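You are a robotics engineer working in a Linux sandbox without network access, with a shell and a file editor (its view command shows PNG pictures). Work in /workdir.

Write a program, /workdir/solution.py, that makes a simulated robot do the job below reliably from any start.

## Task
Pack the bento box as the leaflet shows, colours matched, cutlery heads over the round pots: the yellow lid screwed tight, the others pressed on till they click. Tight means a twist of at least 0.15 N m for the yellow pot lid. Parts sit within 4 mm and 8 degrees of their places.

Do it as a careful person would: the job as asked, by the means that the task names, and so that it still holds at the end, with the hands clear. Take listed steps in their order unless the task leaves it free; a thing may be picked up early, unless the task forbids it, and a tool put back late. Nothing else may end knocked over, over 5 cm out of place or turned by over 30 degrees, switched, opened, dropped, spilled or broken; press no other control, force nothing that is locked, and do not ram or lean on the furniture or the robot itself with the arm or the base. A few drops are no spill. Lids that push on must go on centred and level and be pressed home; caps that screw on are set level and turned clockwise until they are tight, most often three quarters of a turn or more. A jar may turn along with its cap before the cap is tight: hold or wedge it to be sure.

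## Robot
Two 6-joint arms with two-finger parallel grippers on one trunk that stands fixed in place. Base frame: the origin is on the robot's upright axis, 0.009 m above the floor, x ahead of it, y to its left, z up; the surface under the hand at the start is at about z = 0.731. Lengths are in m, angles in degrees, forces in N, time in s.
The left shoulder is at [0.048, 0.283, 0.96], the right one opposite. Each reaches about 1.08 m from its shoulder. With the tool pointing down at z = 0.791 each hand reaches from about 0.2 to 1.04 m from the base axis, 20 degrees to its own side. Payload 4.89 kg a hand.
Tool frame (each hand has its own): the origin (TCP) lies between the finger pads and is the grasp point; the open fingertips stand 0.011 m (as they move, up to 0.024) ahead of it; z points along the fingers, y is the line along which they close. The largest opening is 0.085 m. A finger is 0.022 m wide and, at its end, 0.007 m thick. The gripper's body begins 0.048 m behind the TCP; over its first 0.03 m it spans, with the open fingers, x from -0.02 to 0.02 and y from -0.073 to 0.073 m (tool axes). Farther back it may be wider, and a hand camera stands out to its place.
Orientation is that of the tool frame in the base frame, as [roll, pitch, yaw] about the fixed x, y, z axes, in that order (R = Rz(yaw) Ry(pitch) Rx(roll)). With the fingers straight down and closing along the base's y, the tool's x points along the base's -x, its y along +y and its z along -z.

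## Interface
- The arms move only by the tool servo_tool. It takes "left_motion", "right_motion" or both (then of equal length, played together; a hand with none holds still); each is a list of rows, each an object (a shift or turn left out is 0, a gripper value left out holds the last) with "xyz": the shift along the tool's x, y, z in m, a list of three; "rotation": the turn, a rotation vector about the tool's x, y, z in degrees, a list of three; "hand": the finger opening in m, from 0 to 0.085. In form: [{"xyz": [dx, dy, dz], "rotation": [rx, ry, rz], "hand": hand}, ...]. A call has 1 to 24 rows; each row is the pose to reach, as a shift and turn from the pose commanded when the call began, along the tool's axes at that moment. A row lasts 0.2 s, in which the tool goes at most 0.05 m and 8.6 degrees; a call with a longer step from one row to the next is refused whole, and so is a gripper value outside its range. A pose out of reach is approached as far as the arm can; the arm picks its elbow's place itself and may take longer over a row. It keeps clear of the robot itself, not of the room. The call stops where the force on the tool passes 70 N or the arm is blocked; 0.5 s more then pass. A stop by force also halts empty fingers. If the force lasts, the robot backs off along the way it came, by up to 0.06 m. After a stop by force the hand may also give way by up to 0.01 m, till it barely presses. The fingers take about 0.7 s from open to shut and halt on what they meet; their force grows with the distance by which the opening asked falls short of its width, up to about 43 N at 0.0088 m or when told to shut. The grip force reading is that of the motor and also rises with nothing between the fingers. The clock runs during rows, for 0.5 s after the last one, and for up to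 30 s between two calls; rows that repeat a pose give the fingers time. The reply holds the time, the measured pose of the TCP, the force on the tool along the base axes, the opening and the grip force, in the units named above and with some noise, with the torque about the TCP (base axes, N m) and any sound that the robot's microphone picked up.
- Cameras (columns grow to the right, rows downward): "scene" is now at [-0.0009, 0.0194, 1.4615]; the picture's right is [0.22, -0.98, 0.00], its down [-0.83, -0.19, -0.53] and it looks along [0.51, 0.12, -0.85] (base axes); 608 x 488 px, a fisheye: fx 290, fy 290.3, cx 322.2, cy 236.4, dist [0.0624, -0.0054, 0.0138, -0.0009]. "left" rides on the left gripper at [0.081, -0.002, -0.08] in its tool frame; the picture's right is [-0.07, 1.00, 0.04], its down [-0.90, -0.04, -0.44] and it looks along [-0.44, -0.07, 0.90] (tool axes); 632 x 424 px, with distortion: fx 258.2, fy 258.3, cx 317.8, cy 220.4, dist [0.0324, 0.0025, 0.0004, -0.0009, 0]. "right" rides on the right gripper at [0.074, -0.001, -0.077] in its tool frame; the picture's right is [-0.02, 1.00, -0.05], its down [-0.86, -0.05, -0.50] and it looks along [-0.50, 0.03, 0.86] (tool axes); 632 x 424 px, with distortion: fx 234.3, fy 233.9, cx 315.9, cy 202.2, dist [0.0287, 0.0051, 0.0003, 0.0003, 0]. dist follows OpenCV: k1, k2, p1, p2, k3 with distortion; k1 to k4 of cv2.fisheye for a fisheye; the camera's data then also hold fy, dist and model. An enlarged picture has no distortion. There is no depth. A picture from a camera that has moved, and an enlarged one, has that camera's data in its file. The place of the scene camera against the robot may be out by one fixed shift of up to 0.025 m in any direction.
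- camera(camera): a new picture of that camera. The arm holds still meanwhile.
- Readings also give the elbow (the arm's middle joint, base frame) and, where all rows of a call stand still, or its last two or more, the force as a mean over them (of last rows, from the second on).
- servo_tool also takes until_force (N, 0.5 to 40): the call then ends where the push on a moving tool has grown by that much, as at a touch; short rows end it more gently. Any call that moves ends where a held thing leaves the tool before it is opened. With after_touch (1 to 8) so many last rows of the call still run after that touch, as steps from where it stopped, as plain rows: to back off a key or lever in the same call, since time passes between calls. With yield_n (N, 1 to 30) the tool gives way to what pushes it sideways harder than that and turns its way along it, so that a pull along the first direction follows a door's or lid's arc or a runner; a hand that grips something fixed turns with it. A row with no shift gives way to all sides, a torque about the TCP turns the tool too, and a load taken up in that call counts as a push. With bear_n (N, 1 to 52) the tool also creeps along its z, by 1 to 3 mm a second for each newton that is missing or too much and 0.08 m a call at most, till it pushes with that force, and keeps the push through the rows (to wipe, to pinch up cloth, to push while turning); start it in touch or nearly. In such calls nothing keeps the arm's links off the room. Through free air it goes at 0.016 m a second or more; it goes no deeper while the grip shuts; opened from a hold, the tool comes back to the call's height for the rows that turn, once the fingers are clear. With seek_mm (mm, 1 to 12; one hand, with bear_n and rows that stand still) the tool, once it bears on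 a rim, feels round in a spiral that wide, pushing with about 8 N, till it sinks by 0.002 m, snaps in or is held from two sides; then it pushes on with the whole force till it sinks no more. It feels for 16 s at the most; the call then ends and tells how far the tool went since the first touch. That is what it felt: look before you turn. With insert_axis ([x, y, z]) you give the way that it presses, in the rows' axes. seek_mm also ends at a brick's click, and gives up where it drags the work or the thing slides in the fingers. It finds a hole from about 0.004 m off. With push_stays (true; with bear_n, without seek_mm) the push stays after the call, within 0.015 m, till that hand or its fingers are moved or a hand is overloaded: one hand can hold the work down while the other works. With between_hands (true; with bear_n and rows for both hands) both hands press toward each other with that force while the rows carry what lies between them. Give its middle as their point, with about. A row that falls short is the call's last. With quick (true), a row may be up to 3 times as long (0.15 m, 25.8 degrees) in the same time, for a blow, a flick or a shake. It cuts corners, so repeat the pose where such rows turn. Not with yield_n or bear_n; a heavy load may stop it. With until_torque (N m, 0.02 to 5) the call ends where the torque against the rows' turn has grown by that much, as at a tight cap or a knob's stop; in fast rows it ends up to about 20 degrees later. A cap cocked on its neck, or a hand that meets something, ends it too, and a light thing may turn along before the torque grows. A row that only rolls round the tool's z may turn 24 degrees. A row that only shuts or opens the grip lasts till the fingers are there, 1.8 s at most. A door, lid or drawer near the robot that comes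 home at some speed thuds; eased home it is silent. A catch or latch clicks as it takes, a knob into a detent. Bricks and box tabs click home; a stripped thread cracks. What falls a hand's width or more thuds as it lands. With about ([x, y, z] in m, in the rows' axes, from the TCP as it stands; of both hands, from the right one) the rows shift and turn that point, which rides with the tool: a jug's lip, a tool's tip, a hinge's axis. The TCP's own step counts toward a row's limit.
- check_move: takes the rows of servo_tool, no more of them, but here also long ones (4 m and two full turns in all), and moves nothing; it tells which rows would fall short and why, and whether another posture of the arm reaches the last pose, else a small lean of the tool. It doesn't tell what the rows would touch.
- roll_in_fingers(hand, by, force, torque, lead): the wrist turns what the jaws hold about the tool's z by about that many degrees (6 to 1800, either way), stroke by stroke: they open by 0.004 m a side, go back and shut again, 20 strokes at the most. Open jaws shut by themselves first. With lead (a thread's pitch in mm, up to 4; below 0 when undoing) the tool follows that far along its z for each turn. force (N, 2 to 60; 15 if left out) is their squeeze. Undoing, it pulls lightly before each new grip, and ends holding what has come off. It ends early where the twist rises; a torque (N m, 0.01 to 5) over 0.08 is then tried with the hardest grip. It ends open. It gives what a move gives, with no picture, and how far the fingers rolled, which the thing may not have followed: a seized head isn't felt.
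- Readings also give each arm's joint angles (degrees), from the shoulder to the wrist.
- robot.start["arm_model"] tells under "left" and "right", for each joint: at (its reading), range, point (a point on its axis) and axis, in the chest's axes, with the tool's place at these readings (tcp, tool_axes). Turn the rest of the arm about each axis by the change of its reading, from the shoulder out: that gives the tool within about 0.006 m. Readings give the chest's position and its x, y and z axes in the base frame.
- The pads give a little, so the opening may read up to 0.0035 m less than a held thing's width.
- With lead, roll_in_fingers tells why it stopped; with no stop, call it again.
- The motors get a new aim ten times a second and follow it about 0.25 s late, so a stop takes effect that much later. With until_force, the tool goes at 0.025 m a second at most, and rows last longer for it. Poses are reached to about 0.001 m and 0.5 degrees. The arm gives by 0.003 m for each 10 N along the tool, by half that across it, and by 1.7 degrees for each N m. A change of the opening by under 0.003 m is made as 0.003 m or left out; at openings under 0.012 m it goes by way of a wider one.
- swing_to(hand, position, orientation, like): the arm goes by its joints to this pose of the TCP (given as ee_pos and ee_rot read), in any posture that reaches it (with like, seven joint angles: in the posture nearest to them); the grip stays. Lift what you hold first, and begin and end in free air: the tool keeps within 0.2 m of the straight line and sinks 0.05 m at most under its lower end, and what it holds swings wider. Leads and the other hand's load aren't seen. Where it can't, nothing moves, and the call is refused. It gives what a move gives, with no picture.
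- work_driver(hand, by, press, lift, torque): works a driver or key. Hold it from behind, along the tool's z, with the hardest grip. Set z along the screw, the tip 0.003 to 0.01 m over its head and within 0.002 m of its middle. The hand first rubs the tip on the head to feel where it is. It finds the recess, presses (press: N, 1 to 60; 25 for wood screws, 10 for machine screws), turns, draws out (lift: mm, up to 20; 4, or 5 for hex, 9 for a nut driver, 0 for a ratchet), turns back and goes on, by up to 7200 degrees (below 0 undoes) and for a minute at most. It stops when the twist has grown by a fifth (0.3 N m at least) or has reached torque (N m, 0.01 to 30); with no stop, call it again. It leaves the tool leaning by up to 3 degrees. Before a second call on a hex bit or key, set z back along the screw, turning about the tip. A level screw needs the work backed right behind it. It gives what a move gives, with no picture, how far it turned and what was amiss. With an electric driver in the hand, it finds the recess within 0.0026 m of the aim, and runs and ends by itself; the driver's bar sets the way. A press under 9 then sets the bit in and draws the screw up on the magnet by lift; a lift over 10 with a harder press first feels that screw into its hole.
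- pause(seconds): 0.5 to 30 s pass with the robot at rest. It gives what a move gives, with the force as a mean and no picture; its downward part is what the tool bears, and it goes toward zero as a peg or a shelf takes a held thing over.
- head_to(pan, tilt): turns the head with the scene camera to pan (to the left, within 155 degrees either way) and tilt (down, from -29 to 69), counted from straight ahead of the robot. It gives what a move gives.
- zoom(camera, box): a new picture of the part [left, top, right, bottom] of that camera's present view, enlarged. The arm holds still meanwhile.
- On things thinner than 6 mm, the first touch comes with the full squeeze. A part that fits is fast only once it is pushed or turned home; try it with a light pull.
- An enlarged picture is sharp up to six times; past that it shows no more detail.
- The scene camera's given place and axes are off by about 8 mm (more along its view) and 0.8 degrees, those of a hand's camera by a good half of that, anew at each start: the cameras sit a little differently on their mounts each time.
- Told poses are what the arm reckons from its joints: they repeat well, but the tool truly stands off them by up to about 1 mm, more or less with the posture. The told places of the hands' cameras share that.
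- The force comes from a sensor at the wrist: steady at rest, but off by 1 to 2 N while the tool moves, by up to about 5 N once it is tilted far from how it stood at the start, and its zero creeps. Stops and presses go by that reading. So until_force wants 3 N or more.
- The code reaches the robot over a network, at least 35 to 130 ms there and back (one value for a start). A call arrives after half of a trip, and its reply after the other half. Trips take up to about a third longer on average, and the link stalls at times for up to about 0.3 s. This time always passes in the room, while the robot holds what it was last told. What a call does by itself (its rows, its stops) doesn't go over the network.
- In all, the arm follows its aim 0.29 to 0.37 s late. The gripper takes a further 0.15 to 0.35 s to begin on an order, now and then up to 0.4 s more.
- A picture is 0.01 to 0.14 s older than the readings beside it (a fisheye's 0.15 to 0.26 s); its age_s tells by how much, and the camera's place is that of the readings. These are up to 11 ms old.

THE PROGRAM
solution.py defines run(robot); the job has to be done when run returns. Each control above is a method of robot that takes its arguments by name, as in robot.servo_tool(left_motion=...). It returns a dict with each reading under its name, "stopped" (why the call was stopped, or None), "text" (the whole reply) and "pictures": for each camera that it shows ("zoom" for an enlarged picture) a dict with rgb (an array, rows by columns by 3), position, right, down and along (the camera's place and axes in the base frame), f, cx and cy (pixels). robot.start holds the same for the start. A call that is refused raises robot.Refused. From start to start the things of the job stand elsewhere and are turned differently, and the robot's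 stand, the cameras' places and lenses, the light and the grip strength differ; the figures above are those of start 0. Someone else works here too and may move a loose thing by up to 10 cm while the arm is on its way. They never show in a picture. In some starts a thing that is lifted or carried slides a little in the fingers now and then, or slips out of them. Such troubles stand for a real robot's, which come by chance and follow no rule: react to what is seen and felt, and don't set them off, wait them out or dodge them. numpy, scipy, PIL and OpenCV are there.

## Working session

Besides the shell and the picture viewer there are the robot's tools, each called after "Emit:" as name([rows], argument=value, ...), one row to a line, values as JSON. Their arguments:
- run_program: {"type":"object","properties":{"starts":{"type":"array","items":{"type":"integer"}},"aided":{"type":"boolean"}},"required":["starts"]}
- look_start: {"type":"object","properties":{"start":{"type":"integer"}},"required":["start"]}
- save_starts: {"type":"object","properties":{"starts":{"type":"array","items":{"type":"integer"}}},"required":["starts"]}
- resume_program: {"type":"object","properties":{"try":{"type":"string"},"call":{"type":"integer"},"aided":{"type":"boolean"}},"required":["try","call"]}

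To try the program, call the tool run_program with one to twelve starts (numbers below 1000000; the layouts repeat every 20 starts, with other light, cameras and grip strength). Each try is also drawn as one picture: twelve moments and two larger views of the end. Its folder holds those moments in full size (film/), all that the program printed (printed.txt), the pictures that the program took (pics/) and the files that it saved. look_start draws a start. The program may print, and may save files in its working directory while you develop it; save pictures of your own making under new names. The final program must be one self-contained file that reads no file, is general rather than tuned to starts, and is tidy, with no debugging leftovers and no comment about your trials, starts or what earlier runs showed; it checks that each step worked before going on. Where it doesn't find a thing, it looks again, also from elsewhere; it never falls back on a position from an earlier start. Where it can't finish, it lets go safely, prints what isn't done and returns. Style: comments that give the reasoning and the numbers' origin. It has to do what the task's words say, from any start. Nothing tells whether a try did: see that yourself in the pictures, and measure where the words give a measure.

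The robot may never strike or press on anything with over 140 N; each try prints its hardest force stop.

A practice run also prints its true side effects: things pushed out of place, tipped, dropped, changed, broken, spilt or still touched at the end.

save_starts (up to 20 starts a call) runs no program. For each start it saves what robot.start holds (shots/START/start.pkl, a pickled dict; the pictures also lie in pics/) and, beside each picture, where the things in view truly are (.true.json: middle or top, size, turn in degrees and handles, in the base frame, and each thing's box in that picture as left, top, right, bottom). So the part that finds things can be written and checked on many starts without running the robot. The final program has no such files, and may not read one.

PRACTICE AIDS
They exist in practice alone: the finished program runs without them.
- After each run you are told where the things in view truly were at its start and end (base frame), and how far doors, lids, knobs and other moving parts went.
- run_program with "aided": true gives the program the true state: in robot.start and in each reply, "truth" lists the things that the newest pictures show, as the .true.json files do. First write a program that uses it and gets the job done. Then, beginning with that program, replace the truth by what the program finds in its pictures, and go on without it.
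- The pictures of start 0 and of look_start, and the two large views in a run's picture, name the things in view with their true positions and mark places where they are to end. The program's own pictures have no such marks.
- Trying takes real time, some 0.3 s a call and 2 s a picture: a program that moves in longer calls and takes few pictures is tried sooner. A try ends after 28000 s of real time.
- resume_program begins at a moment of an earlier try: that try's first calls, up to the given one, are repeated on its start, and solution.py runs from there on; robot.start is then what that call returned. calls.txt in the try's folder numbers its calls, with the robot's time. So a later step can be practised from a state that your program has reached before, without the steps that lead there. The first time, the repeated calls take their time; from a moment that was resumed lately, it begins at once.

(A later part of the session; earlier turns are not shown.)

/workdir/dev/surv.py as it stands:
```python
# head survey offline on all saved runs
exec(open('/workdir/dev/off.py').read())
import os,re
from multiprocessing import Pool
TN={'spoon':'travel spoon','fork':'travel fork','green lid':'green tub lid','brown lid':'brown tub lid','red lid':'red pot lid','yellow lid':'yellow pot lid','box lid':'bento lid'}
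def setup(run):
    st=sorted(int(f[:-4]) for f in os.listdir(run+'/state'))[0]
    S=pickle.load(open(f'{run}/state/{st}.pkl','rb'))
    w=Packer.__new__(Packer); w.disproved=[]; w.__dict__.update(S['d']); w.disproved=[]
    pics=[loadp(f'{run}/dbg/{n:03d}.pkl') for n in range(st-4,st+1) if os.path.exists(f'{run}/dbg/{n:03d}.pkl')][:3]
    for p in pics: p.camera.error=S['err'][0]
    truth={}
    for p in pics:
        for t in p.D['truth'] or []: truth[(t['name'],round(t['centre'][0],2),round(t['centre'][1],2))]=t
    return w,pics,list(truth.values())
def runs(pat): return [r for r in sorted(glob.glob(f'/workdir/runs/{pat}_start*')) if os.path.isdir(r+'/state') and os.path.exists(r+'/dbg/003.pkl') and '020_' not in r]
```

```bash
cd /workdir && cat src/d_scene.py src/f_run.py dev/tail.py
```

```text
# ------------------------------------------------------------------------------ the work place

NOMINAL_TABLE = 0.735       # about where the task puts the table; measured before any grasp
WORK_AREA = ((0.22, 0.95), (-0.72, 0.66))
FOUND = 0.5                 # a search's quality from which a part counts as found
LIKELY = 0.4                # ... and from which it is worth a close look
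LEAN = twist((0, 0, 0), (0, np.radians(30), 0))     # of the leaflet, about its foot line
DOTS = Shape(BOX_HALF, 14.5, BOX_HEIGHT, 360,
             [marking('dot', oval(11, 11, seat), FLOOR + 0.3) for seat in SEATS.values()],
             [patch('teal', (-78, -40, 40, 78), (-43, 0, 43), FLOOR)]
             + [patch(colour, *np.add.outer(SEATS[colour], (-3, 3)), FLOOR)
                for colour in ('green', 'red')])


def around(pose, distance):
    return [(middle - distance, middle + distance) for middle in pose[:2, 3]]


def across_leaflet(foot, picture, points):
    """How far aside of the leaflet's middle the lines of sight to these points cross its plane."""
    eye, points = (apply(inverse(foot @ LEAN), v).T for v in (picture.pose[:3, 3], points))
    return eye[1] + (points[1] - eye[1]) * eye[0] / (eye[0] - points[0])


class Workplace:
    """What is known of the table: its height, the scale, the box and the loose parts."""

    def __init__(self, robot):
        self.robot = robot
        self.hands = [Hand(robot, 'left'), Hand(robot, 'right')]
        self.head = Camera(robot, 'scene')
        self.table, self.scale, self.box = NOMINAL_TABLE, 1.0, None
        self.loose = []         # (name, pose) of the parts that lie on the table
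        self.disproved = []     # ... and of those that a close look did not bear out
        self.leaflet, self.leaflet_half = pose_of((2, 0, 0)), 0.0     # out of the way until seen

    @property
    def mm(self):
        """One nominal millimetre in metres."""
        return self.scale * MM

    @property
    def clear_height(self):
        """TCP height at which the shut fingertips pass 20 mm over the box, the tallest part."""
        return self.table + BOX_HEIGHT * self.mm + 0.045

    def hull(self, shape, pose, margin=0.0):
        grown = shape.hull + margin * np.sign(shape.hull) * (1, 1, 0)
        return apply(sized(pose, self.scale), grown)

    def set_wrist(self, hand, flipped):
        if hand.flipped != flipped:
            hand.flip(self.clear_height + 0.07)     # the swing may sink by 50 mm

    def park(self, hand):
        """Out of the other arm's way and of the head camera's view."""
        self.set_wrist(hand, False)
        goal = tool_pose((0.45, 0.42 * hand.sign, 1.05), 0)
        if np.linalg.norm(hand.position - goal[:3, 3]) > 0.02:
            hand.travel(goal, self.clear_height + 0.03)

    def make_ready(self, hand, flipped=False):
        self.park(self.hands[hand.side == 'left'])
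        self.set_wrist(hand, flipped)

    def head_pictures(self):
        """The work area in overlapping enlargements of about a pixel to the millimetre."""
        for hand in self.hands:
            self.park(hand)
        xs, (y_low, y_high) = WORK_AREA
        return [self.head.enlarge(told_pose(self.head.lens),
                                  [(x, middle + y, self.table) for x in xs for y in (-0.3, 0.3)])
                for middle in np.linspace(y_low + 0.3, y_high - 0.3, 3)]

    def teal_spots(self, pictures):
        """Middles of the large teal areas (the box and its lid), those without a handle first."""
        (x_low, x_high), (y_low, y_high) = WORK_AREA
        grid = np.mgrid[x_low:x_high:0.005, y_low:y_high:0.005]
        places = np.dstack([*grid, np.full(grid[0].shape, self.table + 0.035)])
        teal, white = (sum(p.coloured(p.project(places), colour) for p in pictures) > 0
                       for colour in ('teal', 'white'))
        share = cv2.GaussianBlur(teal - 3.0 * white, (0, 0), 8)
        spots = []
        while len(spots) < 3 and share.max() > 0.3:
            spots.append(places.reshape(-1, 3)[share.argmax()])
            share[np.linalg.norm(places - spots[-1], axis=2) < 0.16] = 0
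        return spots

    def spot_dots(self, hand, middle, yaw, height, aside):
        """Look into the empty box from a given side.  Returns the picture and the box's pose and
        scale that explain its dots, or None."""
        over = pose_of((*middle[:2], self.table + height), yaw)
        hand.travel(over @ pose_of((0.01, aside, 0)) @ DOWNWARD, self.clear_height, opening=0.085)
        picture = hand.look(apply(pose_of((*middle[:2], self.table + 0.06), yaw),
                                  [(x, y, 0) for x in (-0.12, 0.13) for y in (-0.13, 0.13)]), 7 * MM)
        found = [(quality, pose, scale) for scale in (0.94, 1.0, 1.06)
                 for quality, pose in search(DOTS, scale, picture, around(over, 0.12), self.table,
                                             step=6.0, rise=15.0, count=1)]
        quality, pose, scale = max(found, key=lambda entry: entry[0], default=(0, None, None))
        return (picture, pose, scale) if quality > FOUND else None

    def calibrate(self, hand, middle):
        """Find how the hand's camera really sits, with the box's pose and the scale.

        Turning the wrist shows the camera's offset from the tool's axis, shifting it gives the
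        scale, and a touch on the box's floor gives the offset along the axis.
        """
        self.make_ready(hand)
        views = []
        for yaw, height, aside in ((0, 0.24, 0), (0, 0.2, 0.08), (0, 0.2, -0.08),
                                   (-100, 0.19, 0), (0, 0.14, 0), (100, 0.19, 0)):
            if yaw > 0:     # the last view then shows that the box has stood still meanwhile
                floor = self.touch_floor(hand, views[-1][1])
            view = self.spot_dots(hand, middle, yaw, height, aside)
            if view is None and not views:
                raise Setback('the box is not where it seemed to be')
            if view:
                views.append(view)
                middle = view[1][:3, 3]
        pictures = [view[0] for view in views]
        guess = pose_of((*middle[:2], self.table), yaw_of(views[-1][1]))
        dots = np.array([(*seat, FLOOR) for seat in SEATS.values()])
        seen = np.array([p.project(apply(sized(pose, scale), dots)) for p, pose, scale in views])
        # The camera's error (5 mm and half a degree), the box's pose, the scale.
        spread = np.array([0.005] * 3 + [0.01] * 3 + [0.03, 0.03, 0.02, 0.1, 0.1])

        def to_camera(x, picture):
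            return (inverse(picture.told @ twist(x[:3], x[3:6]))
                    @ sized(guess @ twist(x[6:9], (0, 0, x[9])), 1 + x[10]))

        def misses(x):
            pixels = [p.pixels(apply(to_camera(x, p), dots)) for p in pictures]
            return np.r_[(pixels - seen).ravel(), x / spread]

        rough = least_squares(misses, np.zeros(11), x_scale=spread)
        fine, support = fit_edges(EMPTY_BOX, pictures, lambda x, p: to_camera(rough.x + x, p),
                                  spread, 3.0)
        if len(views) < 5 or abs(rough.fun).max() > 5 or support < 0.6:
            raise Setback('the views of the box do not agree')
        x = rough.x + fine
        box, scale = guess @ twist(x[6:9], (0, 0, x[9])), 1 + x[10]
        rise = floor - FLOOR * scale * MM - box[2, 3]
        along_tool = inverse(hand.mount) @ pose_of((0, 0, -rise)) @ hand.mount
        hand.camera.error = along_tool @ twist(x[:3], x[3:6])
        self.box, self.scale = raised(box, rise), scale
        self.table = self.box[2, 3]
        return scale

    def touch_floor(self, hand, box):
        """The height of the box's floor, felt where the seats leave the most of it free.  Of two
        touches the lower counts, in case one should meet a seat's ring."""
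        heights = []
        for aside in (0.008, 0.02):
            above = tool_pose((*apply(box, (aside, 0, 0))[:2], self.clear_height + 0.02),
                              wrap(yaw_of(box) + 90, 180))
            hand.move(above, opening=0.02)
            met = hand.feel(raised(above, -0.08), step=5 * MM)
            if met or hand.feel(raised(above, -0.14), 3.0, 1.5 * MM):
                heights.append(hand.position[2] - tip_reach(0.02))
            hand.move(above)
        if not heights or abs(min(heights) - box[2, 3]) > 0.035:
            raise Setback("the box's floor was not felt")
        return min(heights)

    def box_guesses(self):
        """Where the box may be: where it was, where the head sees teal, or anywhere ahead."""
        if self.box is not None:
            yield self.box[:3, 3]
        for count in (1, 2, 3):
            yield from self.teal_spots(self.head_pictures())[:count]
        yield from (np.array((x, y, 0)) for x in (0.5, 0.66) for y in (0, 0.2, -0.2))

    def set_up(self):
        scales = []
        for hand in self.hands:
            for middle in self.box_guesses():
                try:
                    scales.append(self.calibrate(hand, middle))
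                    break
                except Setback as setback:
                    print(f'{setback}; looking again')
            else:
                raise Setback('the empty box was not found')
        self.scale = np.mean(scales)
        pictures = self.head_pictures()
        self.calibrate_head()
        self.spot_leaflet()
        self.survey(pictures, SHAPES)

    def calibrate_head(self):
        """The head camera's shift follows from where it sees the box."""
        told = told_pose(self.head.lens)
        picture = self.head.enlarge(told, self.hull(BOX, self.box, 60))
        for quality, seen in search(BOX, self.scale, picture, around(self.box, 0.07), self.table,
                                    step=8.0, rise=15.0)[:1]:
            if quality > FOUND:
                self.head.error = inverse(told) @ pose_of(self.box[:3, 3] - seen[:3, 3]) @ told

    def spot_leaflet(self):
        """The hands have to keep off the leaflet, the largest white area behind the box.
        Notes the middle of its foot line and its half width."""
        picture = self.head.enlarge(told_pose(self.head.lens),
                                    [(x, y, self.table) for x in (0.6, 1.15) for y in (-0.55, 0.55)])
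        grid = np.mgrid[0.6:1.15:0.003, -0.55:0.55:0.003]
        places = np.dstack([*grid, np.full(grid[0].shape, self.table)])
        paleness = sample(picture.smooth, picture.project(places)).min(2)
        white = paleness > 0.7 * np.percentile(paleness, 92)
        areas = label(uniform_filter(1.0 * white, 5) > 0.5)[0]      # across its ruled lines
        white = areas == 1 + np.bincount(areas.ravel(), minlength=2)[1:].argmax()
        front = places[white & (white.cumsum(0) == 1)]
        if not 0.35 < 0.003 * len(front) < 0.8:
            return      # unseen, it is still felt: the hands go down on guard
        # Parts may hide stretches of the foot: the line with the most points on it is taken.
        foot = max((pose_of(point, yaw) for point in front[::5] for yaw in range(-25, 26)),
                   key=lambda line: (abs(apply(inverse(line), front)[:, 0]) < 0.003).sum())
        low, high = np.percentile(across_leaflet(foot, picture, places[white]), (10, 90))
        self.leaflet = foot @ pose_of((0, (low + high) / 2, 0))
        self.leaflet_half = (high - low) / 2 / 0.8

    def leaflet_gap(self, points):
        """How far the points keep off the leaflet's stand, less what the head may be out by."""
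        x, y, _ = apply(inverse(self.leaflet @ LEAN), points).T
        return np.maximum(-x, abs(y) - self.leaflet_half).min() - 0.005

    def spot_box(self, pictures):
        """Find the box anew after it has been moved."""
        found = [entry for picture in pictures for entry in search(
            BOX, self.scale, picture, around(self.box, 0.14), self.table, step=6.0)]
        quality, pose = max(found, key=lambda entry: entry[0], default=(0, None))
        if quality > FOUND:
            self.note_box(pose)
        return quality > FOUND

    def note_box(self, pose):
        """Its outline is the same both ways round; the way that the dots showed is kept."""
        self.box = pose_of((*pose[:2, 3], self.table),
                           yaw_of(self.box) + wrap(yaw_of(pose) - yaw_of(self.box), 180))

    def stand_height(self, name):
        """The dividers stand 5.5 mm up, in the slots of their rack."""
        return self.table + (5.5 * self.mm if name == 'divider' else 0)

    def find(self, name, picture, region, z, **options):
        """Where a part is seen, as (quality, name, pose).  The leaflet's edge is no divider."""
        return [(quality, name, raised(pose, z - pose[2, 3]))
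                for quality, pose in search(SHAPES[name], self.scale, picture, region, z, **options)
                if name != 'divider' or (inverse(self.leaflet) @ pose)[0, 3] < 0
                or abs(across_leaflet(self.leaflet, picture, pose[:3, 3] + 0.044 * UP))
                > self.leaflet_half + 0.015]

    def on_other_part(self, name, pose):
        """Whether a third of the part's outline would lie on a part that has been noted."""
        hull = self.hull(SHAPES[name], pose)
        return any((abs(apply(inverse(sized(place, self.scale)), hull)[:, :2])
                    < SHAPES[other].half + 4).all(1).mean() > 1 / 3 or apart(pose, place) < 0.022
                   for other, place in self.loose)

    def survey(self, pictures, names):
        """Note where the named parts are seen.  Each place goes to the shape that fits it best,
        to a divider last, as the white edges of other parts may pass for one."""
        found = [(quality - 0.3 * sum(other == name and apart(pose, place) < 0.022
                                      for other, place in self.disproved), name, pose)
                 for sought, picture in product(names, pictures)
                 for quality, name, pose in self.find(sought, picture, WORK_AREA,
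                                                      self.stand_height(sought), rise=8.0, count=6)]
        self.loose = []
        for quality, name, pose in sorted(found, key=lambda e: (e[1] == 'divider') / 5 - e[0]):
            missing = sum(other == name for other, _ in self.loose) < 1 + (name == 'divider')
            if missing and quality > LIKELY and not self.on_other_part(name, pose):
                self.loose.append((name, pose))


def run(robot):
    packer = Packer(robot)
    try:
        packer.set_up()
        packer.pack()
        print('The bento box is packed and shut.')
    except (Setback, robot.Refused) as reason:
        print(f"Giving up: {reason}.  Not done: {', '.join(sum(packer.to_do, []))}.")
    for hand in packer.hands:
        try:
            packer.park(hand)
        except (Setback, robot.Refused) as reason:
            print(f'The {hand.side} hand is not parked: {reason}.')


# ------------------------------------------------------------------ development wrapper
import pickle, time, os, traceback, json
CFG=json.load(open('/workdir/dev/cfg.json'))
DET=open('detail.txt','w')
def det(*a): print(*a,file=DET,flush=True)
def f1(v,n=1): return '['+' '.join('%.*f'%(n,x) for x in np.ravel(v))+']'
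class Spy:
    def __init__(s,robot): s.r=robot; s.n=0; s.start=robot.start; s.Refused=robot.Refused; s.truth=None
    def __getattr__(s,name):
        if name.startswith('__'): raise AttributeError(name)
        def call(**kw):
            rep=getattr(s.r,name)(**kw); s.n+=1
            if rep.get('truth'): s.truth=rep['truth']
            if name=='servo_tool':
                side='left' if 'left_motion' in kw else 'right'; rows=kw[side+'_motion']
                import inspect as I
                who='<'.join(f.function for f in I.stack(0)[2:7] if f.function not in ('follow','pack_one','pack','run','w','<module>','_run_code','_run_module_as_main'))
                extra=[l for l in rep['text'].split('\n') if not l.startswith(('clock','left_','right_','chest','head pan','left joints','right joints'))]
                det(s.n,side[0],who,len(rows),{k:v for k,v in kw.items() if 'motion' not in k} or '','p',f1(np.array(rep[side+'_ee_pos'])*1000),f1(rep[side+'_ee_rot']),'F',f1(rep[side+'_wrist_force']),'T',f1(rep[side+'_wrist_torque'],2),'w %.1f/%.0f'%(rep[side+'_gripper_width']*1000,rep[side+'_finger_force']),' | '.join(l[:18] if 'as much as was asked' in l else l[:CFG.get('txt',200)] for l in extra))
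            return rep
        return call
SPY=None; PICS=[]
_pi=Picture.__init__
def pi(self,data,camera):
    _pi(self,data,camera); self.n=SPY.n; self.data=data; self.fits=[]; self.truth=SPY.truth; PICS.append(self)
    flush(6)
Picture.__init__=pi
def flush(keep):
    os.makedirs('dbg',exist_ok=True)
    while len(PICS)>keep:
        p=PICS.pop(0)
        im=p.data['rgb'].copy(); im[p.clear==0]=im[p.clear==0]*0.7+30
        best={}
        for name,shape,scale,pose,sup in p.fits:
            if sup>=best.get(name,(0,0,0,0.3))[3]: best[name]=(shape,scale,pose,sup)
        for k,(name,(shape,scale,pose,sup)) in enumerate(best.items()):
            T=inverse(p.pose)@sized(pose,scale); pts,ac,c=shape.outline(inverse(T)[:3,3])
            for u,v in p.pixels(apply(T,pts[c])):
                if abs(u)<5000 and abs(v)<5000: cv2.circle(im,(int(u*16),int(v*16)),18,(255,0,255),-1,cv2.LINE_AA,4)
            cv2.putText(im,'%s %.2f'%(name,sup),(3,30+14*k),0,0.45,(255,255,0),1)
        cv2.imwrite('dbg/%03d.jpg'%p.n,im[...,::-1])
        pickle.dump(dict(data=p.data,clear=np.packbits(p.clear),camera=p.camera.name,err=p.camera.error,truth=p.truth,fits=[(n,sc,po,su) for n,sh,sc,po,su in p.fits]),open('dbg/%03d.pkl'%p.n,'wb'))
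_fp=fit_pose
def fit_pose(shape,scale,pictures,pose,shift,turn,*a,**k):
    r=_fp(shape,scale,pictures,pose,shift,turn,*a,**k)
    name=next((n for n,s in list(SHAPES.items())+[('box',BOX),('ribs',RIBS)] if s.patches is shape.patches),getattr(shape,'name','other'))
    for p in pictures: p.fits.append((name,shape,scale,r[0],r[1]))
    import sys
    f=sys._getframe(1); who=f.f_code.co_name
    if who=='fit_standing': who=f.f_back.f_code.co_name
    if who=='fit': who='search' if f.f_back.f_code.co_name=='search' or f.f_back.f_back.f_code.co_name=='search' else 'held'
    if who!='search':
        d=inverse(pose)@r[0]
        det('   ',pictures[0].n,'fit',who,name,'%.2f'%r[1],'d',f1(d[:3,3]*1000),f1(turn_between(pose,r[0])),'at',f1(r[0][:3,3]*1000),'%.1f'%yaw_of(r[0]))
    return r
_se=search
def search(shape,scale,picture,*a,**k):
    r=_se(shape,scale,picture,*a,**k)
    if picture.camera.name!='scene' and shape is not DOTS and r and r[0][0]>0.3:
        det('   ',picture.n,'search',next((n for n,s in SHAPES.items() if s is shape),'other'),f1([q for q,_ in r],2),f1(r[0][1][:3,3]*1000),'%.1f'%yaw_of(r[0][1]))
    return r
def wrapm(cls,name,fn):
    o=getattr(cls,name)
    def w(self,*a,**k):
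        r=o(self,*a,**k); fn(self,r,*a); return r
    setattr(cls,name,w)
def state(w):
    os.makedirs('state',exist_ok=True)
    d={k:v for k,v in w.__dict__.items() if k not in('robot','hands','head')}
    pickle.dump(dict(d=d,start=SPY.start,err=[c.error for c in (w.head,w.hands[0].camera,w.hands[1].camera)]),open('state/%d.pkl'%SPY.n,'wb'))
wrapm(Packer,'approach',lambda w,r:det('== approach',r[0],f1(r[1][:3,3]*1000),'%.1f'%yaw_of(r[1]),'merit %.1f'%(r[2][0]*1000),'room %.1f'%(1000*w.room(r[2][2],r[2][3],r[1]))))
wrapm(Packer,'lower',lambda w,r,hand,goal,*a:det('== lower',hand.holding,r,'off',f1(1000*apply(inverse(goal),hand.position)),f1(turn_between(goal,hand.pose))))
wrapm(Packer,'lean_on',lambda w,r,hand,name,yaw:det('== lean',name,'%.1f'%(1000*r)))
TN={'spoon':'travel spoon','fork':'travel fork','green lid':'green tub lid','brown lid':'brown tub lid','red lid':'red pot lid','yellow lid':'yellow pot lid','box lid':'bento lid'}
def truly(name,near):
    c=[t for t in SPY.truth or [] if t['name']==TN.get(name,name)]
    return min(c,key=lambda t:np.linalg.norm(np.array(t['centre'])-near)) if c else None
def sh(w,r,hand,name,held):
    mid=(0,0,{'box lid':18.1}.get(name,SHAPES[name].height/2)*w.mm)
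    a,b=apply(held,mid),apply(r,mid); t=truly(name,hand.position)
    det('== held',name,'seen',f1(1000*(b-a)),'tilt %.1f'%tilt_of(hand.pose@r),*(('true',f1(1000*(apply(inverse(hand.pose),t['centre'])-a)),t['tilt']) if t else ()))
wrapm(Packer,'sight_held',sh)
_print=print
def print(*a,**k):
    _print(*a,**k)
    if 'file' not in k: _print('!!!!',SPY.n,*a,file=DET,flush=True)
def done(w,r): state(w); det('==== state',SPY.n,'left',w.to_do[:1],'cpu %.0f'%time.process_time())
wrapm(Packer,'pack_one',done); wrapm(Packer,'set_up',done)
def run(robot):
    global SPY
    SPY=Spy(robot)
    resumed=robot.start.get('clock',1)>0
    if resumed:
        S=pickle.load(open(CFG['state'],'rb')); SPY.start=S['start']; n0=int(os.path.basename(CFG['state'])[:-4])
    w=Packer(SPY)
    try:
        if resumed:
            w.__dict__.update(S['d'])
            for c,e in zip((w.head,w.hands[0].camera,w.hands[1].camera),S['err']): c.error=e
            SPY.n=n0; rep=SPY.pause(seconds=0.5)
            for h in w.hands: h.read(rep)
        else:
            w.set_up()
            det('leaflet',f1(w.leaflet[:2,3]*1000),yaw_of(w.leaflet),w.leaflet_half)
            det('scale %.4f table %.4f'%(w.scale,w.table),'; '.join('%s %s %d'%(n,f1(p[:2,3]*1000,0),yaw_of(p)) for n,p in w.loose))
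        if resumed and CFG.get('exec'): exec(open(CFG['exec']).read(),dict(globals(),w=w))
        else: w.pack()
        for h in w.hands: w.park(h)
    except Setback as e:
        print('gave up:',e)
        for h in w.hands: h.look()
    except Exception:
        det(traceback.format_exc()); print(traceback.format_exc()[-120:])
    finally:
        flush(0); print('left:',w.to_do,'calls',SPY.n,'cpu %.0f'%time.process_time())
```

```bash
cd /workdir && sed -n 1,300p src/e_job.py
```

```text
# ----------------------------------------------------------------------------------- the job

LID_OF = {'lettuce tub': 'green', 'mince tub': 'brown', 'salsa pot': 'red', 'dressing pot': 'yellow'}
STEPS = [['ice pack'], ['divider', 'divider'], list(LID_OF),
         [f'{colour} lid' for colour in LID_OF.values()],
         ['cutlery rest'], ['spoon', 'fork'], ['box lid']]
RACK = Shape((38, 11), 2, 22, 180, [rim('tint', rounded(38, 11, 2), 22)], [])
# Where a part that caught on its guides is tried next (tool axes): steps of about its play.
NUDGES = [pose_of((x * MM, y * MM, 0)) for x, y in (
    (0, 0.9), (0, -0.9), (1.4, 0), (-1.4, 0), (1.4, 0.9), (-1.4, -0.9), (1.4, -0.9), (-1.4, 0.9),
    (2.8, 0), (-2.8, 0))]
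PATIENCE = 6        # setbacks in a row after which the job is given up
KNUCKLE = 0.036     # the knuckles, 38 mm above the fingertips, have to stay over the box's rim


class Part:
    """How a part is taken and where it goes, in nominal millimetres.

    width, tips, top: its width between the pads, the fingertips' lowest and highest level on it,
        and its height there.
    along: the places along it where it may be taken, the best first.
    on, places: what it goes on, and its places (x, y, z, yaw) in that thing's frame.
    entry, proud: the heights over its place at which it meets its guides, and up to which it may
        stand when it has been set between them.
    aside: how far the tool stands off (m, its x and y) so that the part does not hide its place.
    """

    def __init__(self, width, tips, top, along, on, places, entry, proud, aside=(0, 0)):
        self.width, self.tips, self.top, self.along = width, tips, top, along
        self.on, self.places, self.entry, self.proud, self.aside = on, places, entry, proud, aside


PARTS = {
    'ice pack': Part(24, (24, 36), 44, (0,), 'box', [(0, 0, FLOOR, 90)], 68, 14),
    'divider': Part(4, (26, 38), 44, (0, -12, 12), 'box',
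                    [(x, 0, FLOOR, 0) for x in (-58.7, 58.7)], 68, 14, (0, 0.03)),
    'cutlery rest': Part(54, (2, 2), 14, (0, -15, 15, -30, 30), 'box', [(0, 0, 47.5, 0)], 24, 3.5),
    'box lid': Part(16, (19, 27), 34.5, (0,), 'box', [(0, 0, 64, 0)], 8, 3.5, (0, 0.045)),
}
for piece, lane in LANES.items():       # taken between the rest's posts
    PARTS[piece] = Part(12, (2.5, 4), 9, (-22, -10, -38), 'cutlery rest',
                        [(0.7, lane, REST_TOP, 0)], 8, 2.5, (0.035, 0))
for container, hue in LID_OF.items():
    # Round things go in with the fingers along the box, where there is the most room.
    oblong = SHAPES[container].symmetry > 0
    grips = (0, -8, 8) if oblong else (0,)
    PARTS[container] = Part(2 * SHAPES[container].half[1], (26, 33), 38, grips, 'box',
                            [(*SEATS[hue], FLOOR, 0 if oblong else 90)], 6, 2.5)
    PARTS[f'{hue} lid'] = Part(2 * SHAPES[f'{hue} lid'].half[1], (5 if oblong else 3.5, 6), 11,
                               grips, container, [(0, 0, 30, 0)], 9,
                               6.3 if hue == 'yellow' else 3.5, (-0.045, 0))


class Packer(Workplace):
    def __init__(self, robot):
        super().__init__(robot)
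        self.to_do = [list(step) for step in STEPS]
        self.packed = {}        # name: pose in the box's frame
        self.racks = []
        self.failed_grasps = []

    def in_frame(self, x, y, z, yaw=0.0):
        return pose_of(np.multiply((x, y, z), self.mm), yaw)

    def place_of(self, name):
        """Where the next part of this name belongs, in the box's frame."""
        part = PARTS[name]
        place = self.in_frame(*part.places[self.to_do[0].count(name) - 1])
        if name == 'divider':       # its inner slot is in the ice pack, which has 1.5 mm of play
            inner, reach = self.packed['ice pack'][:2, 3], 100 * self.mm * np.sign(place[0, 3])
            return place @ pose_of((*inner / 2, 0), -np.degrees(inner[1] / reach))
        return place if part.on == 'box' else self.packed[part.on] @ place

    # ------------------------------------------------------------------------------- taking

    def obstacles(self, pose):
        """Points on all that stands round the part at pose."""
        things = [(SHAPES[name], place) for name, place in self.loose if apart(place, pose) > 0.015]
        things += [(BOX, self.box)] + [(RACK, place) for place in self.racks]
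        return np.vstack([self.hull(*thing) for thing in things])

    def room(self, tool, opening, pose):
        """The gap between the gripper and all that stands round the part at pose."""
        x, y, z = apply(inverse(tool), self.obstacles(pose)).T
        gaps = []
        for xs, ys, zs in gripper_blocks(opening):
            # Heights are known better than places, so a gap overhead counts threefold.
            gaps += [np.max([xs[0] - x, x - xs[1], ys[0] - y, y - ys[1], 3 * (z - zs[1])], 0).min(),
                     self.leaflet_gap(apply(tool, list(product(xs, ys, zs))))]
        return min(gaps)

    def hand_for(self, pose):
        return max(self.hands, key=lambda hand: hand.sign * pose[1, 3])

    def best_grasp(self, name, pose):
        """(merit, hand, tool pose, opening) of the grasp with the most room."""
        part, shape = PARTS[name], SHAPES[name]
        width = part.width * self.mm
        over_rim = self.table + BOX_HEIGHT * self.mm - KNUCKLE - pose[2, 3]
        low, high = np.multiply(part.tips, self.mm)
        if name in LID_OF:
            low = max(low, over_rim - FLOOR * self.mm)
        tips = [low, np.clip(over_rim, low, high)]
        hand = self.hand_for(pose)
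        grasps = []
        for along, tip, turn in product(part.along, tips,
                                        range(0, 360, 180 if shape.symmetry else 15)):
            grip = tool_pose((along * self.mm, 0, tip + tip_reach(width)), turn)
            tools = [pose @ grip]
            if shape.symmetry == 360:
                tools.append(self.box @ self.place_of(name) @ grip)
            # A camera on the robot's side stays clear of the leaflet.
            cost = (MM * (part.along.index(along) + tips.index(tip))
                    + 2 * MM * (yaw_of(tools[0]) / 180) ** 2
                    + 3 * MM * hand.is_near(tools[0])
                    + sum(abs(wrap(hand.wrist(tool) + 180 * (hand.is_near(tool) != hand.flipped)))
                          > WRIST_RANGE for tool in tools)
                    + 10 * MM * sum(apart(tool, tools[0]) < 4 * MM
                                    and abs(turn_between(tool, tools[0])[2]) < 20
                                    for tool in self.failed_grasps))
            for play in (0.012, 0.007) if width > 0.01 else (0.012,):
                merit = min(self.room(tools[0], width + play, pose), 0.005) + 0.3 * play - cost
                grasps.append((merit, hand, tools[0], width + play))
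        return max(grasps, key=lambda grasp: grasp[0])

    def hide_packed(self, pictures):
        """Mask those of this step's parts that are in place, as they look like the next one."""
        for picture, name in product(pictures, self.packed.keys() & STEPS[-len(self.to_do)]):
            picture.hide(self.hull(SHAPES[name], self.box @ self.packed[name], 1.5))

    def recognise(self, picture, pose, distance, heights):
        """The best match near a pose among this step's parts, as (name, pose), or None."""
        self.hide_packed([picture])
        found = [entry for name, z in product(sorted(set(self.to_do[0])), heights)
                 for entry in self.find(name, picture, around(pose, distance), z)]
        quality, name, place = max(found, key=lambda entry: entry[0], default=(0, None, None))
        return (name, place) if quality > FOUND else None

    def forget(self, pose):
        self.loose = [entry for entry in self.loose if apart(entry[1], pose) > 0.015]

    def doubt(self, name, pose, reason):
        """A close look has not borne out a part's place."""
        self.forget(pose)
        self.disproved.append((name, pose))
        raise Setback(f'the {name} {reason}')

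    def wanted(self):
        """This step's parts whose places are known."""
        return [entry for entry in self.loose if entry[0] in self.to_do[0]]

    def look_from_above(self, spot, heights):
        """Look for this step's parts round a spot, with the nearer hand's camera."""
        hand = self.hand_for(spot)
        self.make_ready(hand)
        hand.travel(tool_pose((*spot[:2, 3], self.clear_height + 0.07), 0), self.clear_height,
                    opening=0.085)
        seen = self.recognise(hand.look(), spot, 0.17, heights)
        if seen:
            self.forget(seen[1])
            self.loose.append(seen)

    def look_about(self):
        """Look for this step's parts: with the head, then in the box, then all over the table."""
        pictures = self.head_pictures()
        self.spot_box(pictures)
        self.hide_packed(pictures)
        self.survey(pictures, {name for step in self.to_do for name in step})
        if not self.wanted():
            levels = {0, FLOOR, 34, 42, 48, 55}     # the floor and what may stand on it
            self.look_from_above(self.box, [self.table + level * self.mm for level in levels])
        for y, x in product((-0.15, -0.42, 0.15, 0.42), (0.43, 0.66)):
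            if not self.wanted():
                self.look_from_above(pose_of((x, y, 0)), [self.stand_height(self.to_do[0][0])])

    def approach(self):
        """Bring a hand over one of this step's parts, and follow the part until it is seen to lie
        still right under the fingers.  Returns its name, its pose, the grasp and the picture."""
        if not self.wanted():
            self.look_about()
        if not self.wanted():
            raise Setback(f'no {self.to_do[0][0]} is to be seen')
        name, pose = noted = max(self.wanted(), key=lambda entry: self.best_grasp(*entry)[0])
        grasp = self.best_grasp(name, pose)
        for near in (False, True, True, True):
            _, hand, tool, opening = grasp
            self.make_ready(hand, hand.is_near(tool))
            height = self.clear_height + (0 if near else 0.04)
            hand.travel(raised(tool, height - tool[2, 3]), height, opening=0.085)
            picture = hand.look(self.hull(SHAPES[name], pose, 25))
            seen = (self.recognise(picture, pose, 0.016, [pose[2, 3]])
                    or self.recognise(hand.look(), pose, 0.13, [pose[2, 3]]))
            self.forget(pose)
            if seen is None:
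                break
            self.forget(seen[1])
            self.loose.append(seen)
            still = near and apart(seen[1], pose) < 3 * MM
            name, pose = seen
            grasp = self.best_grasp(name, pose)
            if still and grasp[1] is hand:
                return name, pose, grasp, picture
        self.forget(pose)
        self.doubt(*noted, 'is not where it was seen')

    def grips(self, hand, name):
        """Close the fingers, gently on the thin cups.  Returns whether the part is between them."""
        width = PARTS[name].width * self.mm
        squeeze = 0.004 if name in LID_OF else 0.012
        hand.holding = None
        hand.fingers(width - squeeze)
        if -0.75 * min(squeeze, width, 0.006) < hand.opening - width < 2 * MM:
            hand.holding = name
        return hand.holding == name

    def take(self):
        """Grip one of this step's parts.  Returns the hand, the part's name and its pose."""
        name, pose, (_, hand, tool, opening), high_view = self.approach()
        shape, top = SHAPES[name], pose[2, 3] + PARTS[name].top * self.mm
        hand.move(raised(tool, self.clear_height - tool[2, 3]), opening=opening)
        met = hand.feel(raised(tool, top + tip_reach(opening) + 4 * MM - tool[2, 3]), step=5 * MM)
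        low_view = hand.look(self.hull(shape, pose, 12))
        seen, support = fit_standing(shape, self.scale, [low_view], pose, rise=0)
        if support < LIKELY or apart(seen, pose) > 4 * MM:
            self.doubt(name, pose, 'is no longer where it was seen')
        # A part that has fallen may stand on something; two views give its level within 2 mm.
        level = fit_standing(shape, self.scale, [high_view, low_view], seen, rise=5)[0]
        if abs(level - seen)[2, 3] > 3 * MM:
            seen = level
        tool = pose_of((seen - pose)[:3, 3]) @ tool
        if met or hand.feel(tool, step=3 * MM) or not self.grips(hand, name):
            self.failed_grasps.append(tool)
            hand.fingers(opening)
            raise Setback(f'the fingers did not get round the {name}')
        self.forget(pose)
        pose = pose_of(seen[:3, 3], yaw_of(seen if shape.symmetry else tool))
        if name == 'divider':
            self.racks.append(raised(pose, self.table - pose[2, 3]))
        return hand, name, pose

    def lift(self, hand, name, pose):
        """Returns the part's pose in the hand."""
        held = inverse(tool_pose(hand.position, yaw_of(hand.pose))) @ pose
        held[1, 3], held[:3, :3] = 0, held[:3, :3].round()    # the pads centre it and square it
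        hand.rise(0.02, step=0.006)
        above = raised(hand.aim, self.carry_height - (hand.pose @ held)[2, 3])
        hand.move(above, self.before_leaflet(name, above), step=0.015)
        return held

    def before_leaflet(self, name, tool):
        """The nearest pose from which a carried part can be turned and moved aside freely."""
        radius = max(np.linalg.norm(SHAPES[name].half) * self.mm, 0.07)
        overlap = (inverse(self.leaflet) @ tool)[0, 3] + radius - 0.03   # it leans away that far
        return pose_of(-max(overlap, 0) * self.leaflet[:3, 0]) @ tool

    # ------------------------------------------------------------------------------ placing

    @property
    def carry_height(self):
        """Height of a carried part's underside: low, in case it should fall."""
        return self.table + BOX_HEIGHT * self.mm + 0.012

    def over(self, goal, held):
        return raised(goal, self.carry_height - (goal @ held)[2, 3])

    def goal_for(self, hand, name, held, like=None):
        """The tool pose that puts the held part in its place; of equal ones, the nearest to the
        yaw 'like', else the one with the camera on the robot's side."""
        turns = (0,) if SHAPES[name].symmetry == 360 else (0, 180)
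        goals = [self.box @ self.place_of(name) @ pose_of(yaw=turn) @ inverse(held) for turn in turns]
        return min(goals, key=lambda goal: (abs(hand.wrist(goal)) > WRIST_RANGE,
                                            abs(wrap(yaw_of(goal) - (like or 0)))))

    def find_box(self, hand, tool, aside=0.0, cover=None):
        """Measure the box with the tool at this height and turn.  The camera sees little behind
        itself, so it goes over the near wall.  cover: what the hand holds, in the tool's frame."""
        for enough in (0.7, 0.45):
            back = abs((inverse(self.box) @ tool)[:2, 0]) @ BOX_HALF * self.mm - hand.mount[0, 3]
            station = pose_of((*(self.box - tool)[:2, 3], 0)) @ tool
            hand.travel(station @ pose_of((back - 0.005, aside, 0)), station[2, 3])
            picture = hand.look(self.hull(BOX, self.box, 15), cover=cover)
            pose, support = fit_pose(BOX, self.scale, [picture], self.box, (2, 2, 0.3), (0, 0, 2))
            if support > enough:
                self.note_box(pose)
                return picture
            self.spot_box([hand.look(cover=cover), self.head.enlarge(
                told_pose(self.head.lens), self.hull(BOX, self.box, 120))])
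        raise Setback('the box is not where it was')

    def sight_held(self, hand, name, held):
        """The part's pose in the hand.  It may have slid down between the pads, less likely in
        any other way, so a move is believed only where it fits the picture that much better."""
        shape = SHAPES[name]
        picture = hand.look(self.hull(shape, hand.pose @ held, 14))

        def fit(along, drop, free_along, free_drop):
            guess = hand.pose @ pose_of((along * MM, 0, drop * MM)) @ held
            return fit_pose(shape, self.scale, [picture], guess, (free_along, 0.4, free_drop),
```

```bash
cd /workdir && sed -n 300,560p src/e_job.py
```

```text
            return fit_pose(shape, self.scale, [picture], guess, (free_along, 0.4, free_drop),
                            (0.1, free_along / 8, 0.2 if shape.symmetry else 0), pivot=hand.pose)

        def merit(entry):
            move = inverse(hand.pose) @ entry[0] @ inverse(held)
            along, _, drop = move[:3, 3] / MM
            return entry[1] - 0.03 * (abs(along) + tilt_of(move) + max(-drop, 0.2 * drop))

        fits = [fit(0, 0, 0.5, 0.2)] + [fit(0, drop, 0.2, 5) for drop in (0, 5, 10)]
        fits += [fit(along, 4, 5, 5) for along in (0, -6, 6)]
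        pose, support = max(fits, key=merit)
        if support < FOUND:
            raise Setback(f'the {name} is not seen in the fingers')
        return inverse(hand.pose) @ pose

    def remeasure(self, name, pictures, shift):
        """Update the pose of a packed part that may have shifted (mm, along and across it)."""
        shape = RIBS if name == 'ice pack' else SHAPES[name].without_foot()
        self.hide_packed(pictures)
        pose, support = fit_pose(shape, self.scale, pictures, self.box @ self.packed[name],
                                 (*shift, 0), (0, 0, 1 if shape.symmetry else 0), 3.0)
        if support > LIKELY:
            self.packed[name] = inverse(self.box) @ pose

    def sight(self, hand, name, held):
        """From over the rim, measure the box, what the part goes on, and the held part."""
        part, cover = PARTS[name], self.hull(SHAPES[name], held, 4)
        pictures = [self.find_box(hand, self.over(self.goal_for(hand, name, held), held),
                                  part.aside[1], cover)]
        if name == 'divider':
            self.remeasure('ice pack', pictures, (1.5, 0))
        elif part.on != 'box':
            hover = self.over(self.goal_for(hand, name, held, yaw_of(hand.pose)), held)
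            hand.move(hover @ pose_of((*part.aside, 0)))
            base = self.hull(SHAPES[part.on], self.box @ self.packed[part.on], 12)
            pictures.append(hand.look(base, cover=cover))
            # The hand hides all that would tell where the rest lies lengthwise.
            self.remeasure(part.on, pictures, (0 if name in LANES else 1, 1))
        return self.sight_held(hand, name, held)

    def lower(self, hand, goal, part, nudges, seek=False, slid=0.0):
        """Lower the held part until it stands.  If it catches on its guides, it is lifted and
        tried a little aside, or with seek slid about on them.  Returns whether it stands at the
        right depth.  slid: how far it seems to have slid down in the fingers, which is unsure."""
        def height():
            return hand.position[2] - goal[2, 3]

        proud, beyond = part.proud * self.mm, -3.5 * MM - max(slid, 0)
        # A finger's sloping back may brush the box's rim on the way, which stops the first call.
        hand.feel(raised(goal, part.entry * self.mm + 3 * MM), step=4 * MM)
        hand.feel(raised(goal, beyond - 1.5 * MM), step=1.5 * MM)
        if seek and height() > proud:
            hand.bear(8, seek_mm=4)
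        for nudge in nudges:
            if height() > proud:
                hand.move(raised(hand.aim, 3 * MM), raised(goal @ nudge, height() + 4 * MM))
                hand.feel(raised(goal @ nudge, beyond - 1.5 * MM), step=1.5 * MM)
        return beyond < height() <= proud and np.linalg.norm(turn_between(goal, hand.pose)) < 4

    def box_is_there(self, hand, cover):
        """Whether the box has stood still while the hand went down into it."""
        picture = hand.look(cover=cover)
        return fit_pose(BOX, self.scale, [picture], self.box, (2, 2, 0.3), (0, 0, 2))[1] > LIKELY

    def off_the_wall(self, name, goal, held):
        """A finger is 13 mm thick, and a tub's lid leaves a nominal 12.4 mm to the box's wall.  So
        the hand leans inward, about the lid's inner edge; once let go, the lid drops level."""
        inward = np.sign((self.box - goal)[:3, 3] @ goal[:3, 1])
        lean = 2.3 * max(0, 13.3 - 12.4 * self.scale)
        edge = pose_of((0, inward * SHAPES[name].half[1] * self.mm, held[2, 3]))
        return goal @ edge @ twist((0, 0, 0), (inward * np.radians(lean), 0, 0)) @ inverse(edge)

    def nudges(self, name, goal):
        """A divider's outer end enters its slot first, so it is first swung about that end."""
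        if name != 'divider':
            return NUDGES
        end = inverse(goal) @ self.box @ self.in_frame(109 * np.sign(self.place_of(name)[0, 3]), 0, 0)
        return [end @ pose_of(yaw=yaw) @ inverse(end) for yaw in (0.8, -0.8)] + NUDGES

    def set_in(self, hand, name, held):
        part = PARTS[name]
        cramped, depth = part.on.endswith('tub'), held[2, 3]
        for attempt in range(3):
            held = self.sight(hand, name, held)
            goal = self.goal_for(hand, name, held, yaw_of(hand.pose))
            if cramped:
                goal = self.off_the_wall(name, goal, held)
            hover = self.over(goal, held)
            hand.move(hover, step=0.02)
            # A part that has slid in the fingers also stops high, so it is soon looked at again.
            # Seeking can swivel a long part in the fingers, so there it comes last.
            if self.lower(hand, goal, part, self.nudges(name, goal)[:None if attempt else 4],
                          seek=attempt >= (0 if cramped else 1 if 'lid' in name else 2),
                          slid=held[2, 3] - depth):
                if apart(hand.pose, goal) > 3 * MM:     # seeking drags the light box along
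                    self.box[:2, 3] += (hand.pose - goal)[:2, 3]
                on_floor = part.places[0][2] == FLOOR   # where the depth is right anywhere
                if attempt or not on_floor or self.box_is_there(hand, self.hull(SHAPES[name], held)):
                    return
            hand.move(raised(hand.aim, 0.01), hover, step=0.008)
        raise Setback(f'the {name} does not go in')

    def put_down(self, hand, name, tool):
        """Set the held part down with the tool at this pose or, failing that, where it is."""
        above = raised(tool, self.carry_height - self.table)
        try:
            hand.travel(self.before_leaflet(name, above), above[2, 3])
            hand.move(above)
            self.lower(hand, tool, PARTS[name], NUDGES)
        except Setback:
            if self.grips(hand, name):
                hand.holding = None
                hand.feel(raised(hand.aim, tool[2, 3] - hand.aim[2, 3]))

    def set_aside(self, hand, name, pose, grasp, place):
        """Part with a thing that was taken at pose, with the tool at grasp; at place if it can."""
        if self.grips(hand, name):
            self.put_down(hand, name, place @ inverse(pose) @ grasp)
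        self.let_go(hand, name)
        below = hand.pose @ inverse(grasp) @ pose
        self.loose.append((name, pose_of((*below[:2, 3], place[2, 3]), yaw_of(below))))

    def free_place(self, hand, name, pose):
        """The place with the most room for a part, further ahead or further in on the table."""
        points = self.obstacles(pose)
        tops = np.array([place[:3, 3] for _, place in self.loose] + [self.box[:3, 3]])

        def merit(place):
            local = apply(inverse(place), np.vstack([points, tops]))[:, :2]
            gap = (abs(local) - SHAPES[name].half * self.mm).max(1).min()
            near = any(hand.is_near(place @ pose_of((x, 0, 0))) for x in (-0.03, 0, 0.03))
            return min(gap, 0.04) - 0.02 * apart(place, pose) - near

        return max((pose_of((x, -hand.sign * y, self.table - pose[2, 3])) @ pose
                    for x, y in product(np.arange(0, 0.25, 0.015), repeat=2)), key=merit)

    def let_go(self, hand, name):
        hand.holding = None
        hand.relax()
        hand.fingers(max(PARTS[name].width * self.mm + 0.003, 0.014))
        self.withdraw(hand)

    def withdraw(self, hand):
        if hand.position[2] < self.clear_height + 0.02:
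            hand.rise(0.015, step=0.004)
            hand.rise(max(0.01, self.clear_height - hand.position[2]))

    def lean_on(self, hand, name, yaw):
        """Set the shut fingertips on the middle of a lid.  Returns how high the lid stands."""
        pose = self.box @ self.place_of(name)
        goal = tool_pose(pose[:3, 3] + (PARTS[name].top * self.mm + tip_reach(0)) * UP, yaw)
        hand.move(raised(goal, hand.position[2] - goal[2, 3]))
        if hand.opening > 2 * MM:
            hand.fingers(0)
        if not hand.feel(raised(goal, 0.008), step=5 * MM):
            hand.feel(raised(goal, -0.004), step=1.5 * MM)
        height = hand.position[2] - goal[2, 3]
        if not -2.5 * MM < height < (PARTS[name].proud + 1.5) * self.mm:
            raise Setback(f'the {name} does not lie true')
        return height

    def press_home(self, hand, name, clicks):
        """Press until the lid has clicked, or at least has sunk as it does then.  Push fits take
        up to 45 N."""
        height = self.lean_on(hand, name, yaw_of(hand.pose))
        for force in (15, 30, 52):
            hand.bear(force)
            if hand.clicks > clicks:
                break
        hand.lift_off()
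        if hand.clicks == clicks:
            sunk = height - self.lean_on(hand, name, yaw_of(hand.pose))
            hand.lift_off()
            if sunk < 0.9 * MM:
                raise Setback(f'the {name} does not click')

    def screw_tight(self, hand):
        """There is no room to hold the pot, so it is wedged by pressing it on the box's floor.
        A grip slides at 25 N, too little for that, so the fingertips turn the lid from on top.
        Each newton holds the pot with about 0.006 N m."""
        def stroke(force, torque):
            heights.append(self.lean_on(hand, 'yellow lid', 72))
            stopped = hand.screw(144, force, torque)
            hand.lift_off()
            return stopped

        heights = []
        if not (any(stroke(30, 0.12) and heights[-1] < 2.5 * MM for _ in range(8))
                and any(stroke(52, torque) for torque in (0.24, 0.24, 0.21, 0.18, 0.16))):
            raise Setback('the yellow lid does not get tight')

    def inspect(self, hand, name):
        """Check in a picture that the part is in its place, and note its exact pose."""
        shape, place = SHAPES[name].without_foot(), self.place_of(name)
        enough = 0.45 if name in ('ice pack', 'divider') else 0.65      # slots shade their ends
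        for side, turn in enumerate((0, 90)):
            above = tool_pose((*hand.position[:2], self.clear_height + 0.03),
                              wrap(yaw_of(self.box @ place) + turn, 180))
            hand.travel(above, above[2, 3], opening=0.085)
            pictures = [] if name == 'box lid' else [self.find_box(hand, above)]
            above[:2, 3] = (self.box @ place)[:2, 3]
            hand.move(above @ pose_of((shape.half[side] * self.mm - hand.mount[0, 3] - 0.012, 0, 0)))
            pictures.append(hand.look(self.hull(shape, self.box @ place, 12)))
            pose, support = fit_pose(shape, self.scale, pictures[-1:], self.box @ place, (2, 2, 0),
                                     (0, 0, 2 if shape.symmetry else 0), 3.0)
            if support < enough or colour_match(shape, self.scale, pictures[-1], pose) < FOUND:
                continue
            if name in LANES:       # the rest may have slid along with it
                for picture in pictures:
                    picture.hide(self.hull(shape, pose, 1.5))
                self.remeasure('cutlery rest', pictures, (2, 2))
            if apart(pose, self.box @ self.place_of(name)) < 3.5 * MM:
                self.packed[name] = inverse(self.box) @ pose
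                return
        raise Setback(f'the {name} is not seen in its place')

    def pack_one(self):
        hand, name, pose = self.take()
        grasp, clicks = hand.pose, hand.clicks
        try:
            held = self.lift(hand, name, pose)
            if hand.flipped:            # in which posture it does not get to the box
                return self.set_aside(hand, name, pose, grasp, self.free_place(hand, name, pose))
            self.set_in(hand, name, held)
            if name == 'yellow lid':    # the fingers keep it level until its thread has caught
                hand.screw(48, 8, 0.15)
        except Setback:
            self.set_aside(hand, name, pose, grasp, pose)
            raise
        self.let_go(hand, name)
        if name == 'yellow lid':
            self.screw_tight(hand)
        elif name.endswith('lid'):
            self.press_home(hand, name, clicks)
        self.inspect(hand, name)
        self.to_do[0].remove(name)
        self.to_do = [step for step in self.to_do if step]

    def pack(self):
        setbacks = 0
        while self.to_do:
            try:
                self.pack_one()
                setbacks = 0
            except Setback as setback:
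                setbacks += 1
                if setbacks == PATIENCE:
                    raise
                print(f'{setback}; trying again')
                for hand in self.hands:
                    self.withdraw(hand)
```

```bash
cd /workdir && ls runs | tail -30 && ls runs/033_start13/dbg | head -40 && cat dev/surv3.py && cat dev/off.py && cat dev/s.sh dev/v.sh dev/ed.py
```

```text
026_start25
026_start26
026_start49
027_start22
028_start40
028_start42
028_start43
028_start44
028_start47
028_start48
031_start102
031_start103
031_start122
031_start44
031_start67
031_start69
032_start103
032_start44
032_start60
032_start67
032_start68
032_start85
033_start10
033_start11
033_start12
033_start13
033_start14
034_start11
035_start11
036_start11
003.jpg
003.pkl
004.jpg
004.pkl
005.jpg
005.pkl
007.jpg
007.pkl
009.jpg
009.pkl
011.jpg
011.pkl
013.jpg
013.pkl
015.jpg
015.pkl
025.jpg
025.pkl
028.jpg
028.pkl
030.jpg
030.pkl
032.jpg
032.pkl
034.jpg
034.pkl
036.jpg
036.pkl
046.jpg
046.pkl
048.jpg
048.pkl
049.jpg
049.pkl
050.jpg
050.pkl
051.jpg
051.pkl
052.jpg
052.pkl
exec(open('/workdir/dev/surv.py').read())
def one(run):
    w,pics,truth=setup(run); t0=time.time()
    w.survey(pics,SHAPES); out=[]; used=set()
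    for name,pose in w.loose:
        T=[t for t in truth if t['name']==TN.get(name,name)]
        d=[np.linalg.norm(np.array(t['centre'][:2])-pose[:2,3]) for t in T]
        if not d or min(d)>0.016: out.append('%s off %s'%(name,f1(np.array(d)*1000,0)))
    miss=[n for n in SHAPES if n not in dict(w.loose)]
    return run[-12:]+' %d %.0fs '%(len(w.loose),time.time()-t0)+' '.join(out)+(' MISSING %s'%miss if miss else '')
if __name__=='__main__':
    with Pool(2) as P:
        for l in P.imap(one,sum((runs(a) for a in sys.argv[1:]),[])): print(l)
import pickle,sys,time,glob,numpy as np,cv2
src=''.join(open(f).read() for f in sorted(glob.glob('/workdir/src/[a-z]_*.py')))
exec(src,globals())
sys.path.insert(0,'/workdir/dev')
from show import montage,save
class Cam:
    def __init__(s,name,err): s.name=name; s.error=err
def load(path):
    D=pickle.load(open(path,'rb'))
    cams={n:Cam(n,e) for n,e in D['err'].items()}
    pics=[]
    for d in D['log']:
        p=Picture(d,cams[d['camera']]); p.data=d; pics.append(p)
        if 'clear' in d: p.clear=d['clear']
    return D,cams,pics
def draw(p,items,scale,im=None):
    if im is None:
        im=(p.rgb*255).astype(np.uint8).copy()
        im[p.clear==0]=im[p.clear==0]*0.6+40
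    for shape,pose in items:
        T=inverse(p.pose)@sized(pose,scale)
        pts,ac,c=shape.outline(inverse(T)[:3,3])
        for u,v in p.pixels(apply(T,pts[c])):
            if abs(u)<5000 and abs(v)<5000: cv2.circle(im,(int(u*16),int(v*16)),14,(255,0,255),-1,cv2.LINE_AA,4)
    return im
def loadp(path):
    D=pickle.load(open(path,'rb')); p=Picture(D['data'],Cam(D['camera'],D['err']))
    p.clear=np.unpackbits(D['clear'])[:p.clear.size].reshape(p.clear.shape); p.D=D
    return p
def f1(v,n=1): return '['+' '.join('%.*f'%(n,x) for x in np.ravel(v))+']'
python3 /workdir/dev/sum.py $1 | grep "^##\|^!!\|scale\|NUDG\|SEEK\|LOW\|seen\|NO\|room -\|yellow" | sed "s/ | h\([0-9-]\)/ h\1/g" | cut -c1-250
# compact view of a run's detail: v.sh RUN FROM TO
awk -v a=${2:-0} -v b=${3:-9999} '{ if ($1 ~ /^[0-9]+$/) n=$1; if (n>=a && n<=b) print }' /workdir/runs/${1%_*}_start$(echo $1 | grep -q _ && echo ${1#*_} || echo "*")/detail.txt | grep -v "travel<\|<take .*/0 $\|rise<take" | sed "s/{'until_force': 4.0}//; s/  */ /g" | cut -c1-${W:-260}
A,B,C,D,J=['/workdir/src/'+n+'.py' for n in ('a_shapes','b_vision','c_hands','d_scene','e_job')]
T='/workdir/dev/tail.py'
def sub(p,a,b):
    s=open(p).read(); assert a in s,(p,a); open(p,'w').write(s.replace(a,b))
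def cut(p,a,b,new):
    s=open(p).read(); i=s.index(a); j=s.index(b,i+1) if b else len(s); open(p,'w').write(s[:i]+new+s[j:])
```

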